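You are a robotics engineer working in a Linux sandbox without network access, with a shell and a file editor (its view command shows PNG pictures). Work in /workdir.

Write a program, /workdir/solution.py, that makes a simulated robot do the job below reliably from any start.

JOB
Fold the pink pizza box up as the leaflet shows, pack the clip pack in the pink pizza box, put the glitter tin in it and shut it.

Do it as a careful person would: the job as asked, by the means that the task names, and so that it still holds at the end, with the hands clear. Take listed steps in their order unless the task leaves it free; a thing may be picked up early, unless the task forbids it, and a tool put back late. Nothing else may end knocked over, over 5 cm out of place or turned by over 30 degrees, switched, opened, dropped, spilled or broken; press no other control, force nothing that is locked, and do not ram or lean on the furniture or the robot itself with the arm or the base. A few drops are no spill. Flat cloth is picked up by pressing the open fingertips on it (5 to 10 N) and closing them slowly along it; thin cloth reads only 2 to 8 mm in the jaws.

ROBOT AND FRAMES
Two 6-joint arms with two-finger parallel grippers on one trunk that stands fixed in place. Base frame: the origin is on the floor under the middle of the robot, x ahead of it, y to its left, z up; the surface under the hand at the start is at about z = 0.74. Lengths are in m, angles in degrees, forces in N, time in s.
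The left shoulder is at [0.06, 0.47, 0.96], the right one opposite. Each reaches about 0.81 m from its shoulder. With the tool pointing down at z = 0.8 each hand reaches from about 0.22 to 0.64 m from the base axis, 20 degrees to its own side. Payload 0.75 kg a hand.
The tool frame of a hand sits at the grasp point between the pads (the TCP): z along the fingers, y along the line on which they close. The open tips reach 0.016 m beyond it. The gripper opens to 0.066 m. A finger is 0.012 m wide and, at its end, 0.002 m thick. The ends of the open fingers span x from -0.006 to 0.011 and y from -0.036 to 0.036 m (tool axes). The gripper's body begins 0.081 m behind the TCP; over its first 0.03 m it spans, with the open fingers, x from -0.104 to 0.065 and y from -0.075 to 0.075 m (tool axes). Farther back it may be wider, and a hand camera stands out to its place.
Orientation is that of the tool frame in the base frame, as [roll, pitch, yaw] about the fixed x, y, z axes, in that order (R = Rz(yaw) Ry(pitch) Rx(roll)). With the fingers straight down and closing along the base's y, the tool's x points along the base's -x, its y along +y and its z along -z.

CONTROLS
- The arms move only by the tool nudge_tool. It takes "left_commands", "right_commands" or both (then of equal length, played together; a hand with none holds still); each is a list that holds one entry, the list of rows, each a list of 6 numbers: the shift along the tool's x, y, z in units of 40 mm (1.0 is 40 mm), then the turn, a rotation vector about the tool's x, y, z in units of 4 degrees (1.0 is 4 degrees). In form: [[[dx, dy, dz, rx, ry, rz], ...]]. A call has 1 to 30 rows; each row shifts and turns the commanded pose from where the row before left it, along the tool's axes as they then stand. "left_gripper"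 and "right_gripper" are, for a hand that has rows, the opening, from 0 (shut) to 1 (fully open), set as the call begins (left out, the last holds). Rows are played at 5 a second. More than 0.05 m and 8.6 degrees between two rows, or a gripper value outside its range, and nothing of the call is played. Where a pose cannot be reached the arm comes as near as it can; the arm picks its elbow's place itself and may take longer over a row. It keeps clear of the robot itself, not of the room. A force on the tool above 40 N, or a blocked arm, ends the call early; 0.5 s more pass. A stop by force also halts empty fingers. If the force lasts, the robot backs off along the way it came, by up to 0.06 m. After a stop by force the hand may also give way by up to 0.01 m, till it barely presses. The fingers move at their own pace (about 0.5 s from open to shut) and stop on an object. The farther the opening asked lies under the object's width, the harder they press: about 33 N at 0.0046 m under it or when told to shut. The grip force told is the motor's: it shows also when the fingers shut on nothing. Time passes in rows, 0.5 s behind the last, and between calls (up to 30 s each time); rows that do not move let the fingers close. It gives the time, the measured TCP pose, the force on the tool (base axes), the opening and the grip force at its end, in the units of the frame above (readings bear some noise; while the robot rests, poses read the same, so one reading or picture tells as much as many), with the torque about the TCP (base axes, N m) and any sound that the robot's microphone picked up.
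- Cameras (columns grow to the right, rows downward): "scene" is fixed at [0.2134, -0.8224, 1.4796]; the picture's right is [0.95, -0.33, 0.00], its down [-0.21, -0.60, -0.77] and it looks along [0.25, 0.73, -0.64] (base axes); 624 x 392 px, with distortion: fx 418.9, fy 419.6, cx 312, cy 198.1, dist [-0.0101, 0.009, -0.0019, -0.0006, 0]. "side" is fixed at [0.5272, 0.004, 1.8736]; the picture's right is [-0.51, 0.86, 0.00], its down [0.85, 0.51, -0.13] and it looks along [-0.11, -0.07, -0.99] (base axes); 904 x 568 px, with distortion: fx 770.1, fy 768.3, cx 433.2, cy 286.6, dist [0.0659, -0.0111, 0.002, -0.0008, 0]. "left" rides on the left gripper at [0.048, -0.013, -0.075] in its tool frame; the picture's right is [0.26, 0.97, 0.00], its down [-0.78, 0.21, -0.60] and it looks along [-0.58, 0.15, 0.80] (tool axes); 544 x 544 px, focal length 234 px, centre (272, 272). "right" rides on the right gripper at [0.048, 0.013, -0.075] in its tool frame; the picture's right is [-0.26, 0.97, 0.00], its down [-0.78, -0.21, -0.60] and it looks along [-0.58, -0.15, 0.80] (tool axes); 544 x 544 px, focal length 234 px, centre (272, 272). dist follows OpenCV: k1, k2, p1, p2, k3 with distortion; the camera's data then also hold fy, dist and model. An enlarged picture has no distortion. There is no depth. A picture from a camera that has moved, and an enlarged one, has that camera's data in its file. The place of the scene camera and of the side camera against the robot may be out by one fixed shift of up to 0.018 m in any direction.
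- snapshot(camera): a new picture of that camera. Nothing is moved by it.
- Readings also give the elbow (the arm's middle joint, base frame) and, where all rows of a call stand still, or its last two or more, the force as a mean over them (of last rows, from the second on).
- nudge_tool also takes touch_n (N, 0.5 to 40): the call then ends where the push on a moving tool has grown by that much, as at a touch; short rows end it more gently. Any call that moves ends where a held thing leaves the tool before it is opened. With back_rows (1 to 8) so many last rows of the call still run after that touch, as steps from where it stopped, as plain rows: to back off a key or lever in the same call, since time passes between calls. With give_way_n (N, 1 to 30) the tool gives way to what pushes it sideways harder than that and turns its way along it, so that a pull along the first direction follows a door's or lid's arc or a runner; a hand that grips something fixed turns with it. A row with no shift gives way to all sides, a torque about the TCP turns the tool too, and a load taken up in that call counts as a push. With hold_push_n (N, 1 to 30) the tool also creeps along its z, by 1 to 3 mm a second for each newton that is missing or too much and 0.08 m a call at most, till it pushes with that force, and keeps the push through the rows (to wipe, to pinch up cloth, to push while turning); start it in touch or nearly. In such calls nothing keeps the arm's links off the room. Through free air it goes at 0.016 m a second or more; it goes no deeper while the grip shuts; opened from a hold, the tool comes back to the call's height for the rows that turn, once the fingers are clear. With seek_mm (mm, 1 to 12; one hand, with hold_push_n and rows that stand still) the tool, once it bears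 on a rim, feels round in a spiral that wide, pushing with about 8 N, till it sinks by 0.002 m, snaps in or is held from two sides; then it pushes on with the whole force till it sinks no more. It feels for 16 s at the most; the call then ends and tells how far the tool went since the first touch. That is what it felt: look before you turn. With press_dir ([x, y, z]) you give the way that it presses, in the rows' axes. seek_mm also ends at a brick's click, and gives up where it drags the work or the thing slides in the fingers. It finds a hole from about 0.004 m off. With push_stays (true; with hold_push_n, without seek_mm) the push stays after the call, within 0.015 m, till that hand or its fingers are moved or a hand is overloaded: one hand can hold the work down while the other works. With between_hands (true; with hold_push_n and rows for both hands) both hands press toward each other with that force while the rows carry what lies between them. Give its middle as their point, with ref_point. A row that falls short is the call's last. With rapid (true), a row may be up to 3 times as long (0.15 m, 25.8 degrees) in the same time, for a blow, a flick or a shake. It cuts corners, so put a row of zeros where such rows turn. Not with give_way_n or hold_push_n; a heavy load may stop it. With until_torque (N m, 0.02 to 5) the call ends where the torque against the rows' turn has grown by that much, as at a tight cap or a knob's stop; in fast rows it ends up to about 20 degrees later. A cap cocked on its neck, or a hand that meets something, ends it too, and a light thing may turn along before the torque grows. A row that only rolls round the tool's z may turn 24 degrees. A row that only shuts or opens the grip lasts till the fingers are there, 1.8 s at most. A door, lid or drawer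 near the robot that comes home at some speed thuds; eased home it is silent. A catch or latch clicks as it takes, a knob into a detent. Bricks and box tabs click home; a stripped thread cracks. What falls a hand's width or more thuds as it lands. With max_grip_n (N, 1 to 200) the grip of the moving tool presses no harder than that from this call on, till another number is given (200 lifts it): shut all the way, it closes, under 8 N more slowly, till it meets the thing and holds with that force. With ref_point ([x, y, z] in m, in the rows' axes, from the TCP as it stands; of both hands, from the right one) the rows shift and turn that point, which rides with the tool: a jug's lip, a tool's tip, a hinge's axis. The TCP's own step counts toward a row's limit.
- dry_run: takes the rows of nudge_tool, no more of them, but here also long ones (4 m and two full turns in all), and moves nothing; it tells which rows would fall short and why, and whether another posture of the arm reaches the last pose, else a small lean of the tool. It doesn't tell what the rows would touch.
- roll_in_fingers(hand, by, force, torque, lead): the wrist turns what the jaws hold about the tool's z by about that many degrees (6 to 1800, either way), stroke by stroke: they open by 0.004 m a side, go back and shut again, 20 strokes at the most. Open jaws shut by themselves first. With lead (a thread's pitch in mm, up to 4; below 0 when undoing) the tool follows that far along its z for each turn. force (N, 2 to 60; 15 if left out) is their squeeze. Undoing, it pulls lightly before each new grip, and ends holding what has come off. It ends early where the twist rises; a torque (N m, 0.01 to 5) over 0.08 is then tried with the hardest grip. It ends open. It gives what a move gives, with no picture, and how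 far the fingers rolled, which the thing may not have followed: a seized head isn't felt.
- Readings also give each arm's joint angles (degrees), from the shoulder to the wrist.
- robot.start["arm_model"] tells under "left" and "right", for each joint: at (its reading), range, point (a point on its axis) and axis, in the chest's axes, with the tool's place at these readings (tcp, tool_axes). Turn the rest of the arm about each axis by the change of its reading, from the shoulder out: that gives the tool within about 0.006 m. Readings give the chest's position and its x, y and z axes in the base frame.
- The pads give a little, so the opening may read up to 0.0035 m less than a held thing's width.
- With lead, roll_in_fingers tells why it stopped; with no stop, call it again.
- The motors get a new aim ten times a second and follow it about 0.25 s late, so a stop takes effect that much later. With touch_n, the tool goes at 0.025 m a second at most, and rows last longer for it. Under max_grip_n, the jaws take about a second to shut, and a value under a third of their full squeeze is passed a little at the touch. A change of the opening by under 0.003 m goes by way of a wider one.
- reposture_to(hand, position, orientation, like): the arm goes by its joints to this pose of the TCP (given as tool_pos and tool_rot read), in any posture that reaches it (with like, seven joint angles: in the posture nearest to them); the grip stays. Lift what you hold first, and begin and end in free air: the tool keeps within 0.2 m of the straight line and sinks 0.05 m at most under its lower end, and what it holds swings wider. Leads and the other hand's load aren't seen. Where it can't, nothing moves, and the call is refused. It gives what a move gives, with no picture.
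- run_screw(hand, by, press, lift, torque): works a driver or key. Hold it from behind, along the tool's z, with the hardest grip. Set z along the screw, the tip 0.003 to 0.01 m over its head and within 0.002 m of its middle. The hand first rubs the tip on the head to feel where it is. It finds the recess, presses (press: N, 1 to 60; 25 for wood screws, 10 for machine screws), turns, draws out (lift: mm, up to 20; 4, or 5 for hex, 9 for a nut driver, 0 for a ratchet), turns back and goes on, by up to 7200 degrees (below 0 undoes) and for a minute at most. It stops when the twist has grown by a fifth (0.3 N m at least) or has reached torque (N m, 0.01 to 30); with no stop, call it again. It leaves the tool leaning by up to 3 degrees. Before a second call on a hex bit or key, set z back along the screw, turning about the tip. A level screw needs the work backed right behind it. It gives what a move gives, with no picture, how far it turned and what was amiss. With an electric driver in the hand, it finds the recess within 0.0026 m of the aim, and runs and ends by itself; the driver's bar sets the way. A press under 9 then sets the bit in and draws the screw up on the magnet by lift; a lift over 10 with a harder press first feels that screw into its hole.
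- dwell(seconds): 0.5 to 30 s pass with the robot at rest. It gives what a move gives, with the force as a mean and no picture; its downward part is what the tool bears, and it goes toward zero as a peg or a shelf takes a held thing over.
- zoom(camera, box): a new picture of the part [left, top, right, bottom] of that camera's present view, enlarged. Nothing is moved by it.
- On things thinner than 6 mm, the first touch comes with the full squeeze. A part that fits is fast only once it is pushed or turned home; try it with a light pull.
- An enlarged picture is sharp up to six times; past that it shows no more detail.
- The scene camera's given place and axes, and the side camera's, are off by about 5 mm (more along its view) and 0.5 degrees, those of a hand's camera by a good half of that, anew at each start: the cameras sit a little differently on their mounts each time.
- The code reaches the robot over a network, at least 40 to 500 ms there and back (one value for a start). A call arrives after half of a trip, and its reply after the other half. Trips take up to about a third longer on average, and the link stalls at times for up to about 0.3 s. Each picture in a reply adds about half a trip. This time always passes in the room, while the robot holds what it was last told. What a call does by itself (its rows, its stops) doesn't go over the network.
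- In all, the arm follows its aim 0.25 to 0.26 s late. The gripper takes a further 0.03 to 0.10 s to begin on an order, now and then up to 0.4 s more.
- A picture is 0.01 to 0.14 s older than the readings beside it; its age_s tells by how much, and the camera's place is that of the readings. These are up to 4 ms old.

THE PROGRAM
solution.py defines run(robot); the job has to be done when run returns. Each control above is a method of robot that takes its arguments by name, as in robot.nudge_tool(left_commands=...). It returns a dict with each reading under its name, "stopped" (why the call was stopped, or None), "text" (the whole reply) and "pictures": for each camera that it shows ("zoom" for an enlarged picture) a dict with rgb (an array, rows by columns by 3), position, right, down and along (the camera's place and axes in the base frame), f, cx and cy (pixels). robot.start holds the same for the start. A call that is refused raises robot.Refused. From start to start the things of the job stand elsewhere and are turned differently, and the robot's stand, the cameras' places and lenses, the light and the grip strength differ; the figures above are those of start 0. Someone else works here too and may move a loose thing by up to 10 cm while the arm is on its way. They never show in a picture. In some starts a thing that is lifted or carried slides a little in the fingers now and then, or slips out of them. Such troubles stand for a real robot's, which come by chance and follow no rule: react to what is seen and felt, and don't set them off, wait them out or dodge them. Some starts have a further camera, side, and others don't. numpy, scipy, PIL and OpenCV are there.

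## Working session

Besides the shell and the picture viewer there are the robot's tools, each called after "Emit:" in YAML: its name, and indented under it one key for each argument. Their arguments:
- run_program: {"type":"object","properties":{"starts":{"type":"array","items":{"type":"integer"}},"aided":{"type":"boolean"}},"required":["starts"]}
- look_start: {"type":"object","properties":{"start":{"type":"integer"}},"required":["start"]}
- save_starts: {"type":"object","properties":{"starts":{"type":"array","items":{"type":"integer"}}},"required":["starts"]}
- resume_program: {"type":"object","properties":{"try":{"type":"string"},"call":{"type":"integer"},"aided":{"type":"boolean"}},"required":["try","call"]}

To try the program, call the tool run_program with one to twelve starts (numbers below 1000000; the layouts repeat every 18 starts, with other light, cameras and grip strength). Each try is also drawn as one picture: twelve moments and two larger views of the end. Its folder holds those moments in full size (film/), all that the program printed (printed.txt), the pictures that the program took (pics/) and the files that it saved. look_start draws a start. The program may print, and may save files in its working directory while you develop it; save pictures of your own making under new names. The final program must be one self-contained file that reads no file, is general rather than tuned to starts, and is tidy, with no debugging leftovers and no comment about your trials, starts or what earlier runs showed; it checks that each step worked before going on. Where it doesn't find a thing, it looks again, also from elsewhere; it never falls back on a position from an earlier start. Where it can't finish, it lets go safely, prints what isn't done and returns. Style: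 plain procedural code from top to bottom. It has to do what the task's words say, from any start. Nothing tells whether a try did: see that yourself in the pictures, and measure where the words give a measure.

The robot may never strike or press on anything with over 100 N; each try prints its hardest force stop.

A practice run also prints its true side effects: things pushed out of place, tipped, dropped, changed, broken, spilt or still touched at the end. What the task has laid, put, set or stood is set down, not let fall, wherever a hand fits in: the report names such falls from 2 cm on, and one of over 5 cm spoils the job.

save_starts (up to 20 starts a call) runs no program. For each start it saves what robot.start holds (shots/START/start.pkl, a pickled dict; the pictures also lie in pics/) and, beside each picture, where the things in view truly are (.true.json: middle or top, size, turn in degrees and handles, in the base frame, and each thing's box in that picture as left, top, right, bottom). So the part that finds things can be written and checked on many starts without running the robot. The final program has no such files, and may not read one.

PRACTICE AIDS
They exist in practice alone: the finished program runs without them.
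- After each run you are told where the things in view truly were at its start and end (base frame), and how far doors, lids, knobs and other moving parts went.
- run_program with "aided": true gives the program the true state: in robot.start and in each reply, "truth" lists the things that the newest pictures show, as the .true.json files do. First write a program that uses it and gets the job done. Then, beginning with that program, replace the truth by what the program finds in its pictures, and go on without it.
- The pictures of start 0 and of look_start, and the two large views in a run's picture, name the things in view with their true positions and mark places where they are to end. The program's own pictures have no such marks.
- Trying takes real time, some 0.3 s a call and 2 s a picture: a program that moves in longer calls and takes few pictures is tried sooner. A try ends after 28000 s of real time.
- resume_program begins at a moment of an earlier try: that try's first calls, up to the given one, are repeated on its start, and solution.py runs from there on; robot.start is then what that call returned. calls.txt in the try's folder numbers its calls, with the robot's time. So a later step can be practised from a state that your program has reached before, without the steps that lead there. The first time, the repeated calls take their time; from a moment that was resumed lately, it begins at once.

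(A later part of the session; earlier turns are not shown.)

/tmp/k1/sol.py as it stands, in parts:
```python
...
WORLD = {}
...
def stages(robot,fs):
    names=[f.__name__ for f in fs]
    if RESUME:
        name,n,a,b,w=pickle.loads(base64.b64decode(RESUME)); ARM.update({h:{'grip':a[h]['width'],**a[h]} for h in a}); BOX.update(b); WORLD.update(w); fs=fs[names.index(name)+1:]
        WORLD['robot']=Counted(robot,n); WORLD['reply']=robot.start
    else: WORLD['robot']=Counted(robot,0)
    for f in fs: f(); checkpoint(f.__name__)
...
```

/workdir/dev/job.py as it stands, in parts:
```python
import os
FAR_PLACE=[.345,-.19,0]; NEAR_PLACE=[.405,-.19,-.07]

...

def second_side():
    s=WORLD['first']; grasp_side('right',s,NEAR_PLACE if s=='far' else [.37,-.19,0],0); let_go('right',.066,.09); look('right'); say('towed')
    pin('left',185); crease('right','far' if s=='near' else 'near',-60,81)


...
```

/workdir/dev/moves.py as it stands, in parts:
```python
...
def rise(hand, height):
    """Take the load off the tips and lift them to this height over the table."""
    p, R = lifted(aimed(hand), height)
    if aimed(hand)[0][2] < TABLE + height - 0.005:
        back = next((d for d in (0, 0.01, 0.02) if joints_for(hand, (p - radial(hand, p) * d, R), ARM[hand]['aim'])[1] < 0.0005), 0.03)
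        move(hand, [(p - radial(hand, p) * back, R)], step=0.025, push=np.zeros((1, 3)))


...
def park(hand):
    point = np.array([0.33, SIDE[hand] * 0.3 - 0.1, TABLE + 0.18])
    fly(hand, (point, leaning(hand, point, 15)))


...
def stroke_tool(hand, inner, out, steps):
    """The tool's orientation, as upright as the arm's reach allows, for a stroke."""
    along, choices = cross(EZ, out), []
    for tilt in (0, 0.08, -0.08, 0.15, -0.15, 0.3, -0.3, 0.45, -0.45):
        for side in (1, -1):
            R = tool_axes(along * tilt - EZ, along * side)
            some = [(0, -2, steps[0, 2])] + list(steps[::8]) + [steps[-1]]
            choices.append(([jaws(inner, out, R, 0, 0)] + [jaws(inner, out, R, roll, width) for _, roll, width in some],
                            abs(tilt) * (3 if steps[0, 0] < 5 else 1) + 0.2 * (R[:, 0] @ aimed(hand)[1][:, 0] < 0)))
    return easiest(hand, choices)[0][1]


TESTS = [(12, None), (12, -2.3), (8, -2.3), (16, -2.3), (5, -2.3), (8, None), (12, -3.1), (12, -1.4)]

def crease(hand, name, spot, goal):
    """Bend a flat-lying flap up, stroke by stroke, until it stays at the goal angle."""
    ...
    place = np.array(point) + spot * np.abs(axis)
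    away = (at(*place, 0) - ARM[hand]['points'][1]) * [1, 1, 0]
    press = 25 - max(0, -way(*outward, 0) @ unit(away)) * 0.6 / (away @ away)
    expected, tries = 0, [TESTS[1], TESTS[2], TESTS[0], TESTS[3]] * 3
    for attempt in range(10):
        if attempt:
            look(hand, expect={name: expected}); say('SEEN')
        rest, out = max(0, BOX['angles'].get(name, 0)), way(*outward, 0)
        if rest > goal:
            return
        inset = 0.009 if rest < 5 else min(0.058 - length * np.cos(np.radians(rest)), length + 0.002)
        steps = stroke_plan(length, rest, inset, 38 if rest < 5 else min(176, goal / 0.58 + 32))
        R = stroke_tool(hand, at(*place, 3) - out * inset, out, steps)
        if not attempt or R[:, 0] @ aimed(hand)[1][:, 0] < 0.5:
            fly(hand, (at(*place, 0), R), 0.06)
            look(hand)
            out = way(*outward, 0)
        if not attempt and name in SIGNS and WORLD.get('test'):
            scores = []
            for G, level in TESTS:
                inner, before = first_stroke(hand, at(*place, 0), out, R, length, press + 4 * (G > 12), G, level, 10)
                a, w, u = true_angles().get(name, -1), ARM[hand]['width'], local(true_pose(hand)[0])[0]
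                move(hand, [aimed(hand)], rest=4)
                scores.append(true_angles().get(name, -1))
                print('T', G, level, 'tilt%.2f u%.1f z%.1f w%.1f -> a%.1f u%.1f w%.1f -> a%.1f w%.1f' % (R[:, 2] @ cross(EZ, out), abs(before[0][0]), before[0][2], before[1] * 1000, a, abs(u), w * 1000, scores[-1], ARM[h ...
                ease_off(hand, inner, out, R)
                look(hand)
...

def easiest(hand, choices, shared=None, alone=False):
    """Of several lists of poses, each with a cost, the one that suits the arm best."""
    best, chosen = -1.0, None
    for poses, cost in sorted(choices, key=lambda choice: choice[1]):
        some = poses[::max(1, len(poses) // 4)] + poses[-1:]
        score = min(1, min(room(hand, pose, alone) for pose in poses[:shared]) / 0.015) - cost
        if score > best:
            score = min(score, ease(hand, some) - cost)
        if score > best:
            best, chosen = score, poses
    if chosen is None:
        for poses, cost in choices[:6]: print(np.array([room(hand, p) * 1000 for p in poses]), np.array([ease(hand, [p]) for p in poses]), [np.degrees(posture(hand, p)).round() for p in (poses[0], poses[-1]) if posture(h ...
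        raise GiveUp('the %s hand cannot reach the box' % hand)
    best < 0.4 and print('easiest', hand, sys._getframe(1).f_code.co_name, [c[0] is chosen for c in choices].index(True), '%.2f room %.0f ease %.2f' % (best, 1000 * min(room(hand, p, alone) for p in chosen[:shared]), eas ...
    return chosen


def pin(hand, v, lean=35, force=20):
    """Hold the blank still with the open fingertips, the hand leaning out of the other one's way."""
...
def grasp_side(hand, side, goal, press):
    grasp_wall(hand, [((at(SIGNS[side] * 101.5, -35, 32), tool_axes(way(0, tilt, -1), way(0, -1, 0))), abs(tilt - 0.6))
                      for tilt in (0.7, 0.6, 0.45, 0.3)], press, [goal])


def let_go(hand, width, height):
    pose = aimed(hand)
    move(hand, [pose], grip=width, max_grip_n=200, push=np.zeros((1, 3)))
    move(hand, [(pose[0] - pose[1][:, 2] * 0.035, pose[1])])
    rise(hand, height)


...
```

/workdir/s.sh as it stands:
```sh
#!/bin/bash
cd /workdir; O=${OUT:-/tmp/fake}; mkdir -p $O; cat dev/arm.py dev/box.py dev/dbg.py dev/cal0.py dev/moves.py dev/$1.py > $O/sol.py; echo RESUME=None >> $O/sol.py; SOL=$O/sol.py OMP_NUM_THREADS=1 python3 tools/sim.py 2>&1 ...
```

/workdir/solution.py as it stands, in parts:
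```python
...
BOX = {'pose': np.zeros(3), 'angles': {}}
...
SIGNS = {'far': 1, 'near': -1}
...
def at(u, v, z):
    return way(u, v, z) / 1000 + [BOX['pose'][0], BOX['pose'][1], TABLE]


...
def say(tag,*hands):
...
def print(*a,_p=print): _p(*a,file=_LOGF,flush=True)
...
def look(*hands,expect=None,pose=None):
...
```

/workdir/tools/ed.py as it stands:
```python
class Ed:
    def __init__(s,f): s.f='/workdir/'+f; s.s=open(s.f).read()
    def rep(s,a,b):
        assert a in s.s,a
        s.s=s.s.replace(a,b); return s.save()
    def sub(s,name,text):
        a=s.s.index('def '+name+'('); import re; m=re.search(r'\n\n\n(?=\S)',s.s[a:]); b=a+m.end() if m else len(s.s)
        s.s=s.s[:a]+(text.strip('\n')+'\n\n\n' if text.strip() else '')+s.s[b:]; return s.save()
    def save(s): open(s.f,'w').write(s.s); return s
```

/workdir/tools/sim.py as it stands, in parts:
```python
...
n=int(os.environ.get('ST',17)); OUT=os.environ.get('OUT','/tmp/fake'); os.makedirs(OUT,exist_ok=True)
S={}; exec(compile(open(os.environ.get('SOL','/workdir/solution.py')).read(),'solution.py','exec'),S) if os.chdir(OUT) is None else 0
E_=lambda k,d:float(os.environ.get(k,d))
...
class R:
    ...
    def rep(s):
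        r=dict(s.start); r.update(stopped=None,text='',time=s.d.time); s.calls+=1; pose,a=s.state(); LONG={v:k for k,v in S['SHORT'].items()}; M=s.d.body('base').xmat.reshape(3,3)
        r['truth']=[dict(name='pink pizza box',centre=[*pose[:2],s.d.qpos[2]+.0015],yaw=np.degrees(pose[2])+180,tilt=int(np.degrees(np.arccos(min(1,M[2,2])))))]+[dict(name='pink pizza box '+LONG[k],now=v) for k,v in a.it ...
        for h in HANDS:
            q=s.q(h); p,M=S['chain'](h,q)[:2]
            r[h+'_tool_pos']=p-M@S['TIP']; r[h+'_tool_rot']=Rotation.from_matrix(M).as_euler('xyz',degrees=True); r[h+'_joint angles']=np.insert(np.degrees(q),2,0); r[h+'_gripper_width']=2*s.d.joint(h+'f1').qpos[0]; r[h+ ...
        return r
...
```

```bash
cd /workdir; cat dev/s1.py b.sh; cat > dev/s1.py <<'E'
import os
exec(open('/workdir/dev/job.py').read())
def run(robot):
    WORLD['test']=E_('TEST',0); stages(robot,[begin,first_side])
E
TEST=1 ST=1 OUT=/tmp/k0 ./s.sh s1 > /tmp/o0.txt & ST=0 OUT=/tmp/k1 ./s.sh s1 > /tmp/o1.txt; wait; cat /tmp/o0.txt /tmp/o1.txt | cut -c1-140
```

```text
def place(): WORLD['robot'].r.put([.42,-.175,0],{})
def far_side(): crease('right','far',-60,69)
def run(robot): stages(robot,[begin,place,far_side])
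#!/bin/bash
cd /workdir; ./mk.sh dev/arm.py dev/box.py dev/dbg.py dev/cal0.py dev/moves.py dev/job.py
Traceback (most recent call last):
  File "solution.py", line 668, in crease
    return BULK[:, :3] @ pose[1].T + pose[0]
            ~~~~~~~~~~~~~~~~~~~~~~~^~~~~~~~~
  File "solution.py", line 645, in stroke_tool
    return play({hand: line(hand, poses, step=1, twist=90)}, push={hand: np.array(forces)}, **options)
           ^^^^^^^^^^^^^^^^^^^^^^
  File "solution.py", line 742, in easiest
    choices = []
        ^^^^^^^^
GiveUp: the right hand cannot reach the box
CP begin 2
T 12 None tilt0.00 u123.7 z1.7 w55.1 -> a13.0 u128.1 w43.5 -> a11.8 w42.7
T 12 -2.3 tilt0.00 u121.1 z1.5 w58.4 -> a14.6 u120.8 w56.5 -> a13.9 w54.8
T 8 -2.3 tilt0.00 u121.2 z1.5 w58.4 -> a14.6 u120.7 w56.9 -> a14.0 w55.7
T 16 -2.3 tilt0.00 u121.3 z1.5 w58.4 -> a14.5 u121.0 w56.1 -> a13.8 w54.1
T 5 -2.3 tilt0.00 u121.3 z1.5 w58.4 -> a14.6 u120.8 w57.3 -> a14.0 w56.4
T 8 None tilt0.00 u122.6 z1.5 w56.8 -> a13.3 u127.7 w44.4 -> a12.1 w44.0
T 12 -3.1 tilt0.00 u121.8 z1.7 w58.1 -> a14.1 u122.9 w53.3 -> a13.4 w51.8
T 12 -1.4 tilt0.00 u121.6 z1.8 w58.5 -> a14.5 u121.2 w56.6 -> a13.8 w55.0
first 5 -2.3 t97 r 116,-62,19 e-0,-2,-1 F0,-1,29 w54.3 far=41 B258,-99,-19
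SEEN    t100 far=15 B255,-99,-20
a64 w53 t106 r 115,-61,19 e5,-1,-2 F5,3,19 w43.6 far=61 B254,-98,-21
SEEN    t110 far=27 B253,-98,-21
a80 w49 t115 r 111,-61,18 e7,-1,-2 F5,3,18 w37.2 far=77 B251,-97,-21
SEEN    t118 far=36 B250,-97,-22
easiest right stroke_tool 17 0.14 room 9 ease 1.00
a144 w11 t126 r 94,-61,10 e8,-1,2 F5,-13,28 w2.4 far=132 fbe=-4.2 ffe=-3.8 B250,-97,-21
SEEN    t130 far=68 fbe=-0.3 ffe=-0.3 B250,-97,-22
[ 35.1  63.9  62.   47.5  32.4   0.6 -15.5 -23.9 -26.  -28.2 -30.1 -31.2 -32.5 -33.8 -35.3 -35.5] [ 0.3  0.8  0.6 -9.   0.3  1.   1.   1.   
[ 35.1  63.9  62.   47.5  32.4   0.6 -15.5 -23.9 -26.  -28.2 -30.1 -31.2 -32.5 -33.8 -35.3 -35.5] [1. 1. 1. 1. 1. 1. 1. 1. 1. 1. 1. 1. 1. 1.
[ 32.1  62.4  59.   44.6  26.2  -0.9 -16.1 -24.4 -26.5 -28.7 -30.6 -31.8 -33.  -34.3 -35.9 -36.1] [ 0.5  1.   0.8 -9.   0.5  1.   1.   1.   
[ 32.1  62.4  59.   44.6  26.2  -0.9 -16.1 -24.4 -26.5 -28.7 -30.6 -31.8 -33.  -34.3 -35.9 -36.1] [1. 1. 1. 1. 1. 1. 1. 1. 1. 1. 1. 1. 1. 1.
[ 38.1  63.6  64.7  50.6  35.7   7.2 -16.1 -24.4 -26.5 -28.7 -30.6 -31.8 -33.  -34.3 -35.9 -36.1] [ 0.1  0.6  0.4 -9.   0.1  1.   1.   1.   
[ 38.1  63.6  64.7  50.6  36.7   7.2 -16.1 -24.4 -26.5 -28.7 -30.6 -31.8 -33.  -34.3 -35.9 -36.1] [1. 1. 1. 1. 1. 1. 1. 1. 1. 1. 1. 1. 1. 1.
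 sim t=130 calls=94 real 57s {}
 end far=68
Traceback (most recent call last):
  File "solution.py", line 668, in crease
    return BULK[:, :3] @ pose[1].T + pose[0]
            ~~~~~~~~~~~~~~~~~~~~~~~^~~~~~~~~
  File "solution.py", line 645, in stroke_tool
    return play({hand: line(hand, poses, step=1, twist=90)}, push={hand: np.array(forces)}, **options)
           ^^^^^^^^^^^^^^^^^^^^^^
  File "solution.py", line 742, in easiest
    choices = []
        ^^^^^^^^
GiveUp: the right hand cannot reach the box
CP begin 2
first 12 -2.3 t20 r -120,-61,17 e-4,-1,-2 F-22,-6,24 w45.5 near=36 B439,-90,24
SEEN    t23 near=13 B441,-89,25
a61 w54 t29 r -118,-61,19 e-8,-1,-1 F-31,-7,25 w43.6 near=60 B441,-89,25
SEEN    t33 near=28 B445,-86,26
a82 w48 t39 r -112,-61,16 e-8,-1,-1 F-34,-7,25 w36.2 near=80 B446,-86,26
SEEN    t42 near=39 B451,-83,27
a145 w12 t51 r -92,-62,10 e-7,-2,2 F-35,-3,25 w2.4 near=132 nbe=-4.6 nfe=-4.2 B452,-82,28
SEEN    t54 near=68 nbe=-0.3 nfe=-0.3 B456,-80,29
[65.  63.9 65.  68.5 62.3 59.1 48.2 41.2 39.1 36.9 35.  33.9 32.7 31.3 29.8 29.5] [ 1.  1.  1.  1.  1.  1. -9. -9. -9. -9. -9. -9. -9. -9. -
[65.  63.9 65.  68.5 69.5 61.8 48.2 41.2 39.1 36.9 35.  33.9 32.7 31.3 29.8 29.5] [ 1.  1.  1.  1.  1.  1. -9. -9. -9. -9. -9. -9. -9. -9. -
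[60.9 63.6 64.7 63.6 56.1 52.6 47.9 41.  38.9 36.7 34.8 33.6 32.4 31.1 29.5 29.3] [ 1.  1.  1.  1.  1.  1. -9. -9. -9. -9. -9. -9. -9. -9. -
[64.7 63.6 64.7 68.2 69.3 61.6 47.9 41.  38.9 36.7 34.8 33.6 32.4 31.1 29.5 29.3] [ 1.  1.  1.  1.  1.  1. -9. -9. -9. -9. -9. -9. -9. -9. -
[64.7 63.6 64.7 68.2 69.3 61.6 47.9 41.  38.9 36.7 34.8 33.6 32.4 31.1 29.5 29.3] [ 1.  1.  1.  1.  1.  1. -9. -9. -9. -9. -9. -9. -9. -9. -
[64.7 63.6 64.7 68.2 69.3 61.6 47.9 41.  38.9 36.7 34.8 33.6 32.4 31.1 29.5 29.3] [ 1.  1.  1.  1.  1.  1. -9. -9. -9. -9. -9. -9. -9. -9. -
 sim t=54 calls=36 real 25s {}
 end near=68
```

```bash
cd /workdir; PYTHONPATH=tools python3 - <<'E'
from ed import Ed
e=Ed('dev/moves.py')
e.rep("""        if rest > goal:
            return
""","""        if rest > goal:
            return True
""")
e.rep("""        R = stroke_tool(hand, at(*place, 3) - out * inset, out, steps)
""","""        try:
            R = stroke_tool(hand, at(*place, 3) - out * inset, out, steps)
        except GiveUp:
            if rest < 45:
                raise
            return False
""")
e.rep("if not attempt and name in SIGNS and WORLD.get('test'):","if not attempt and rest < 5 and name in SIGNS and WORLD.get('test'):")
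e.rep("for poses, cost in choices[:6]: print(","for poses, cost in choices[:2]: print(")
e=Ed('dev/job.py')
e.rep("FAR_PLACE=[.345,-.19,0]; NEAR_PLACE=[.405,-.19,-.07]","FAR_PLACE=[.345,-.19,0]; NEAR_PLACE=[.405,-.19,-.07]; PLACE={'far':FAR_PLACE,'near':NEAR_PLACE}")
e.sub('first_side','''def tow(s,goal):
    rise('left',.08); grasp_side('right',s,goal,0); let_go('right',.066,.09); look('right'); say('towed'); pin('left',185)


def first_side():
    s=WORLD['first']='near' if BOX['pose'][0]>.42 else 'far'
    park('right'); pin('left',185)
    if not crease('right',s,-60,81):
        tow(s,PLACE[s]); crease('right',s,-60,81)
''')
e.sub('second_side','''def second_side():
    s=WORLD['first']; o='far' if s=='near' else 'near'; tow(s,PLACE[o]); crease('right',o,-60,81)
''')
E
cat > dev/s1.py <<'E'
import os
exec(open('/workdir/dev/job.py').read())
def run(robot):
    WORLD['test']=E_('TEST',0); stages(robot,[begin,first_side,second_side,front_ears,front_up,front_roll])
E
sed -i 's/^exec(open(.\/workdir\/dev\/job.py.).read())/exec(compile(open("\/workdir\/dev\/job.py").read(),"job.py","exec"))/' dev/s*.py; sed -i "s/,'solution.py','exec')/,os.environ.get('SOL','solution.py'),'exec')/" tools/sim.py
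ST=1 OUT=/tmp/k0 ./s.sh s1 > /tmp/o0.txt & ST=0 OUT=/tmp/k1 ./s.sh s1 > /tmp/o1.txt; wait; cat /tmp/o0.txt /tmp/o1.txt | grep -v '^SEEN\|^\[' | cut -c1-130
```

```text
Traceback (most recent call last):
  File "/tmp/k0/sol.py", line 406, in stages
    for f in fs: f(); checkpoint(f.__name__)
                 ~^^
  File "job.py", line 12, in first_side
  File "/tmp/k0/sol.py", line 700, in crease
    raise GiveUp('the %s does not stay up' % name)
GiveUp: the far does not stay up
CP begin 2
first 12 -2.3 t19 r 118,-64,17 e2,-4,-2 F3,0,26 w44.3 far=35 B282,-102,-13
a60 w54 t28 r 117,-62,18 e6,-2,-2 F7,5,23 w43.4 far=58 B281,-102,-13
a77 w50 t37 r 111,-63,16 e6,-3,-2 F7,5,19 w37.9 far=75 B277,-102,-14
a143 w11 t48 r 94,-60,10 e8,0,3 F5,-2,26 w2.3 far=132 fbe=-4.5 ffe=-4.1 B276,-101,-14
easiest right stroke_tool 17 0.11 room 8 ease 1.00
a165 w12 t61 r 85,-61,18 e20,-1,10 F9,-6,32 w3.1 far=134 fbe=-8.8 ffe=-8.1 B275,-101,-15
easiest right stroke_tool 17 -0.04 room 6 ease 1.00
a166 w12 t73 r 84,-61,18 e21,-1,10 F9,-7,32 w3.2 far=134 fbe=-9.0 ffe=-8.2 B274,-101,-15
easiest right stroke_tool 17 -0.15 room 5 ease 1.00
a166 w12 t85 r 84,-61,18 e21,-1,10 F9,-8,33 w3.0 far=134 fbe=-9.1 ffe=-8.3 B272,-100,-16
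easiest right stroke_tool 17 -0.24 room 3 ease 1.00
a166 w12 t97 r 84,-61,18 e22,-1,10 F9,-9,33 w2.9 far=134 fbe=-9.1 ffe=-8.4 B270,-100,-16
easiest right stroke_tool 17 -0.32 room 2 ease 1.00
a167 w12 t109 r 84,-61,18 e22,-1,10 F9,-9,33 w2.9 far=134 fbe=-9.1 ffe=-8.4 B269,-99,-17
easiest right stroke_tool 17 -0.39 room 1 ease 1.00
a167 w12 t122 r 84,-61,18 e22,-1,10 F9,-10,34 w2.9 far=134 fbe=-9.1 ffe=-8.4 B268,-99,-17
 sim t=125 calls=96 real 93s {'far x rightbody8': 56}
 end far=71
Traceback (most recent call last):
  File "/tmp/k1/sol.py", line 406, in stages
    for f in fs: f(); checkpoint(f.__name__)
                 ~^^
  File "job.py", line 13, in first_side
  File "/tmp/k1/sol.py", line 700, in crease
    raise GiveUp('the %s does not stay up' % name)
GiveUp: the near does not stay up
CP begin 2
first 12 -2.3 t20 r -120,-61,17 e-4,-1,-2 F-22,-6,24 w45.5 near=36 B439,-90,24
a61 w54 t29 r -118,-61,19 e-8,-1,-1 F-31,-7,25 w43.6 near=60 B441,-89,25
a82 w48 t39 r -112,-61,16 e-8,-1,-1 F-34,-7,25 w36.2 near=80 B446,-86,26
a145 w12 t51 r -92,-62,10 e-7,-2,2 F-35,-3,25 w2.4 near=132 nbe=-4.6 nfe=-4.2 B452,-82,28
grasp   t64 r -102,-34,30 e-1,1,-2 F2,0,5 w2.4 near=88 B457,-78,28
towed   t70 near=68 B407,-189,-5
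a165 w12 t87 r -82,-62,12 e-17,-2,6 F-25,-14,36 w16.4 near=134 nbe=-9.6 nfe=-8.8 B408,-190,-5
a166 w12 t100 r -81,-61,12 e-17,-1,5 F-26,-14,36 w17.8 near=134 nbe=-9.8 nfe=-9.0 B410,-189,-4
a166 w12 t113 r -81,-61,12 e-17,-1,5 F-26,-13,36 w18.1 near=134 nbe=-9.9 nfe=-9.1 B413,-188,-4
a166 w12 t126 r -80,-61,12 e-17,-1,5 F-26,-13,35 w18.3 near=134 nbe=-9.9 nfe=-9.1 B417,-187,-3
a166 w12 t139 r -80,-61,12 e-17,-1,5 F-27,-13,35 w18.6 near=134 nbe=-9.9 nfe=-9.1 B420,-187,-2
a166 w12 t152 r -80,-61,12 e-16,-1,5 F-27,-13,35 w19.0 near=134 nbe=-10.0 nfe=-9.2 B423,-186,-1
a166 w12 t165 r -79,-61,12 e-16,-1,5 F-27,-13,35 w19.0 near=134 nbe=-10.0 nfe=-9.2 B426,-185,-1
a166 w12 t178 r -79,-61,12 e-16,-1,5 F-28,-13,35 w19.4 near=134 nbe=-10.1 nfe=-9.3 B429,-184,0
a166 w12 t191 r -79,-61,12 e-15,-1,5 F-28,-13,35 w19.6 near=134 nbe=-10.1 nfe=-9.3 B432,-183,1
a166 w12 t204 r -79,-61,12 e-15,-1,5 F-28,-12,35 w19.9 near=134 nbe=-10.2 nfe=-9.4 B435,-182,2
 sim t=208 calls=150 real 128s {}
 end near=70
```

```bash
cd /workdir; PYTHONPATH=tools python3 - <<'E'
from ed import Ed
e=Ed('dev/moves.py')
e.rep("def easiest(hand, choices, shared=None, alone=False):","def easiest(hand, choices, shared=None, alone=False, least=-1.0):")
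e.rep("best, chosen = -1.0, None","best, chosen = least, None")
e.rep("""    return easiest(hand, choices)[0][1]


TESTS""","""    return easiest(hand, choices, least=0.3 if steps[0, 0] > 50 else -1)[0][1]


TESTS""")
e.rep("        for poses, cost in choices[:2]: print(","        for poses, cost in choices[:2 * (least < 0)]: print(")
e=Ed('dev/job.py')
e.rep("-60,81)","-60,SG)")
e.rep("FAR_PLACE=[","SG=float(os.environ.get('SG',81)); FAR_PLACE=[")
E
SG=69 ST=1 OUT=/tmp/k0 ./s.sh s1 > /tmp/o0.txt & SG=69 ST=0 OUT=/tmp/k1 ./s.sh s1 > /tmp/o1.txt; wait; cat /tmp/o0.txt /tmp/o1.txt | grep -v '^SEEN\|^\[\|^a[0-9]' | cut -c1-130; cat mk.sh
```

```text
Traceback (most recent call last):
  File "/tmp/k0/sol.py", line 1004, in run
    WORLD['test']=E_('TEST',0); stages(robot,[begin,first_side,second_side,front_ears,front_up,front_roll])
                                ~~~~~~^^^^^^^^^^^^^^^^^^^^^^^^^^^^^^^^^^^^^^^^^^^^^^^^^^^^^^^^^^^^^^^^^^^^^
  File "/tmp/k0/sol.py", line 406, in stages
    for f in fs: f(); checkpoint(f.__name__)
                 ~^^
  File "job.py", line 51, in front_roll
GiveUp: front
CP begin 2
first 12 -2.3 t19 r 118,-64,17 e2,-4,-2 F3,0,26 w44.3 far=35 B282,-102,-13
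easiest right stroke_tool 17 0.31 room 11 ease 1.00
CP first_side 45
grasp   t71 r 101,-34,32 e-1,1,-0 F-5,-7,7 w2.4 far=87 B271,-100,-14
towed   t76 far=69 B400,-192,-1
first 12 -2.3 t89 r -120,-63,17 e-3,-3,-2 F-13,-8,22 w44.8 near=36 B403,-193,-1
CP second_side 97
grasp   t146 r -100,-34,32 e1,1,0 F-6,-4,9 w2.4 near=87 B415,-190,0
towed   t148  B406,-191,-5
nfe     t156 l -81,68,25 e-7,-2,-4 F-19,34,3 w-0.0 nfe=178 B406,-193,-6
grasp   t170 r 100,-34,30 e-1,1,-2 F-10,-4,5 w2.4 far=87 near=69 nfe=98 B403,-196,-4
towed   t173 far=85 B328,-206,3
easiest left fold_ear 77 0.23 room 41 ease 0.86
ffe     t179 l 93,63,22 e6,5,-5 F-15,26,5 w0.0 ffe=175 nfe=96 B327,-207,3
seen    t185 ffe=99 B328,-207,3
CP front_ears 127
lifted  t190 r 98,-33,80 e-0,0,0 F13,3,-4 w2.4 far=82 ffe=98 nw=1.9 B330,-206,3 z27 tilt13
under   t192 l 43,205,10 e3,5,-5 F-8,14,6 w0.0 back=-2.7 far=84 ffe=97 front=1.4 lid=-1.5 nw=0.7 B332,-212,3 z27 tilt12
set     t194 r 107,-37,29 e-0,-5,-3 F-9,-4,16 w2.4 back=0.0 far=85 ffe=95 front=9.3 inner=6.0 lid=-0.0 top=6.7 B331,-210,3
raised  t197 l 40,116,88 e0,0,-2 F-10,18,3 w-0.0 front=79 B331,-210,3
seen    t215 far=69 ffe=93 front=36 inner=-0.1 top=0.0 B334,-103,0
CP front_up 147
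easiest left roll_front 5 0.21 room 5 ease 0.88
r5      t222 l 0,84,56 e0,-3,15 F-14,26,21 w50.5 far=78 ffe=134 front=95 inner=27 near=78 nfe=134 top=54 B335,-103,0
r       t223 l 1,80,56 e1,-9,26 F-15,31,27 w39.6 far=81 ffe=137 front=94 inner=29 near=81 nfe=137 top=56 B335,-103,0
r       t224 l 2,78,55 e2,-14,35 F1,-6,36 w32.9 far=83 ffe=139 inner=11 near=83 nfe=140 top=73 B335,-103,0
r       t225 l 3,78,55 e3,-17,40 F3,-11,26 w26.9 ffe=141 front=93 inner=-1.8 nfe=141 top=84 B335,-103,0
shut    t227 l 6,85,54 e6,-12,43 F-17,31,38 w-0.2 ffe=142 inner=3.7 nfe=142 top=80 B335,-104,-0
down    t228 l 6,85,54 e6,-23,44 F6,-16,35 w-0.1 far=84 inner=0.8 near=84 top=84 B335,-104,-0
seen    t235 far=70 ffe=90 front=46 inner=10.0 near=70 nfe=92 top=48 B335,-104,-0
easiest left roll_front 5 0.17 room 5 ease 0.96
r5      t241 l -1,84,47 e-1,-3,6 F-10,19,11 w51.0 far=91 ffe=130 front=91 inner=24 near=91 nfe=130 top=73 B335,-104,-0
r       t242 l 0,85,48 e0,-3,18 F-17,34,23 w42.3 ffe=128 inner=49 nfe=128 top=54 B336,-104,-0
r       t243 l 1,86,48 e1,-6,27 F-2,0,35 w39.7 inner=58 top=46 B336,-105,-0
r       t244 l 3,89,48 e3,-6,33 F-2,2,28 w32.7 ffe=127 nfe=127 B337,-105,-0
shut    t245 l 5,89,49 e5,-8,37 F-20,37,36 w31.9 inner=57 top=47 B338,-106,-1
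rock9   t247 l 9,90,50 e9,-2,35 F-4,9,29 w25.4 inner=52 top=51 B340,-109,-1
rock-5  t248 l 12,92,55 e12,-4,44 F-17,34,41 w8.3 inner=34 top=66 B341,-110,-1
down    t250 l 12,94,55 e12,-10,45 F2,-4,43 w4.5 ffe=122 inner=28 nfe=122 top=70 B341,-110,-1
seen    t256 far=70 ffe=92 front=46 inner=23 near=70 nfe=94 top=48 B341,-110,-1
 sim t=256 calls=175 real 113s {'far x rightbody8': 56}
 end front=46 top=48 inner=23 far=70 ffe=92 near=70 nfe=94
Traceback (most recent call last):
  File "/tmp/k1/sol.py", line 882, in grasp_side
    grasp_wall(hand, [((at(SIGNS[side] * 101.5, -35, 32), tool_axes(way(0, tilt, -1), way(0, -1, 0))), abs(tilt - 0.6))
    ~~~~~~~~~~^^^^^^^^^^^^^^^^^^^^^^^^^^^^^^^^^^^^^^^^^^^^^^^^^^^^^^^^^^^^^^^^^^^^^^^^^^^^^^^^^^^^^^^^^^^^^^^^^^^^^^^^^
  File "/tmp/k1/sol.py", line 868, in grasp_wall
    pose = easiest(hand, [([pose] + [carried(pose, goal) for goal in goals], cost) for pose, cost in choices])[0]
           ~~~~~~~^^^^^^^^^^^^^^^^^^^^^^^^^^^^^^^^^^^^^^^^^^^^^^^^^^^^^^^^^^^^^^^^^^^^^^^^^^^^^^^^^^^^^^^^^^^^
  File "/tmp/k1/sol.py", line 747, in easiest
    raise GiveUp('the %s hand cannot reach the box' % hand)
GiveUp: the right hand cannot reach the box
CP begin 2
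first 12 -2.3 t20 r -120,-61,17 e-4,-1,-2 F-22,-6,24 w45.5 near=36 B439,-90,24
grasp   t64 r -102,-34,30 e-1,1,-2 F2,0,5 w2.4 near=88 B457,-78,28
towed   t70 near=68 B407,-189,-5
CP first_side 59
easiest right grasp_wall 1 -0.77 room -12 ease 1.00
grasp   t98 r -101,-34,32 e1,1,0 F-6,-5,9 w2.4 near=87 B415,-189,-6
towed   t102 near=69 B350,-192,-3
first 12 -2.3 t115 r 117,-64,17 e1,-4,-2 F8,5,21 w44.8 far=36 B346,-193,-4
CP second_side 111
 sim t=165 calls=113 real 79s {}
 end far=69 near=69
#!/bin/bash
cd /workdir; cat "$@" > solution.py
if [ -n "$RES" ]; then echo "RESUME='$(base64 -w0 $RES)'" >> solution.py; python3 -c "import pickle;print('resume at call',pickle.load(open('$RES','rb'))[1])"; else echo "RESUME=None" >> solution.py; fi
[ -z "$NOFAKE" ] && python3 tools/fake.py ${ST:-17} 2>&1 | tail -${TL:-25}
```

```bash
cd /workdir; PYTHONPATH=tools python3 - <<'E'
from ed import Ed
e=Ed('dev/job.py')
e.rep("tow(s,PLACE[o]); crease('right',o,-60,SG)","tow(s,PLACE[o] if o=='near' else [.375,-.19,0]); crease('right',o,-60,SG)\n    if o=='far': rise('left',.08); grasp_side('right',o,NEAR_PLACE,0); let_go('right',.066,.09); look('right')")
E
for s in 0 1 15; do ST=$s TL=3 ./b.sh | cut -c1-200; done; tail -3 /tmp/fake/log.txt
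```

```text
  shut_lid:947>shut right card 1
  shut_lid:952>shut hands 28
  shut_lid:954>shut hands 30
  shut_lid:947>shut right card 1
  shut_lid:952>shut hands 28
  shut_lid:954>shut hands 30
  shut_lid:947>shut right card 1
  shut_lid:952>shut hands 28
  shut_lid:954>shut hands 30
seen    t634  B416,-98,-13 
end     t634  B416,-98,-13 
CP shut 459
```

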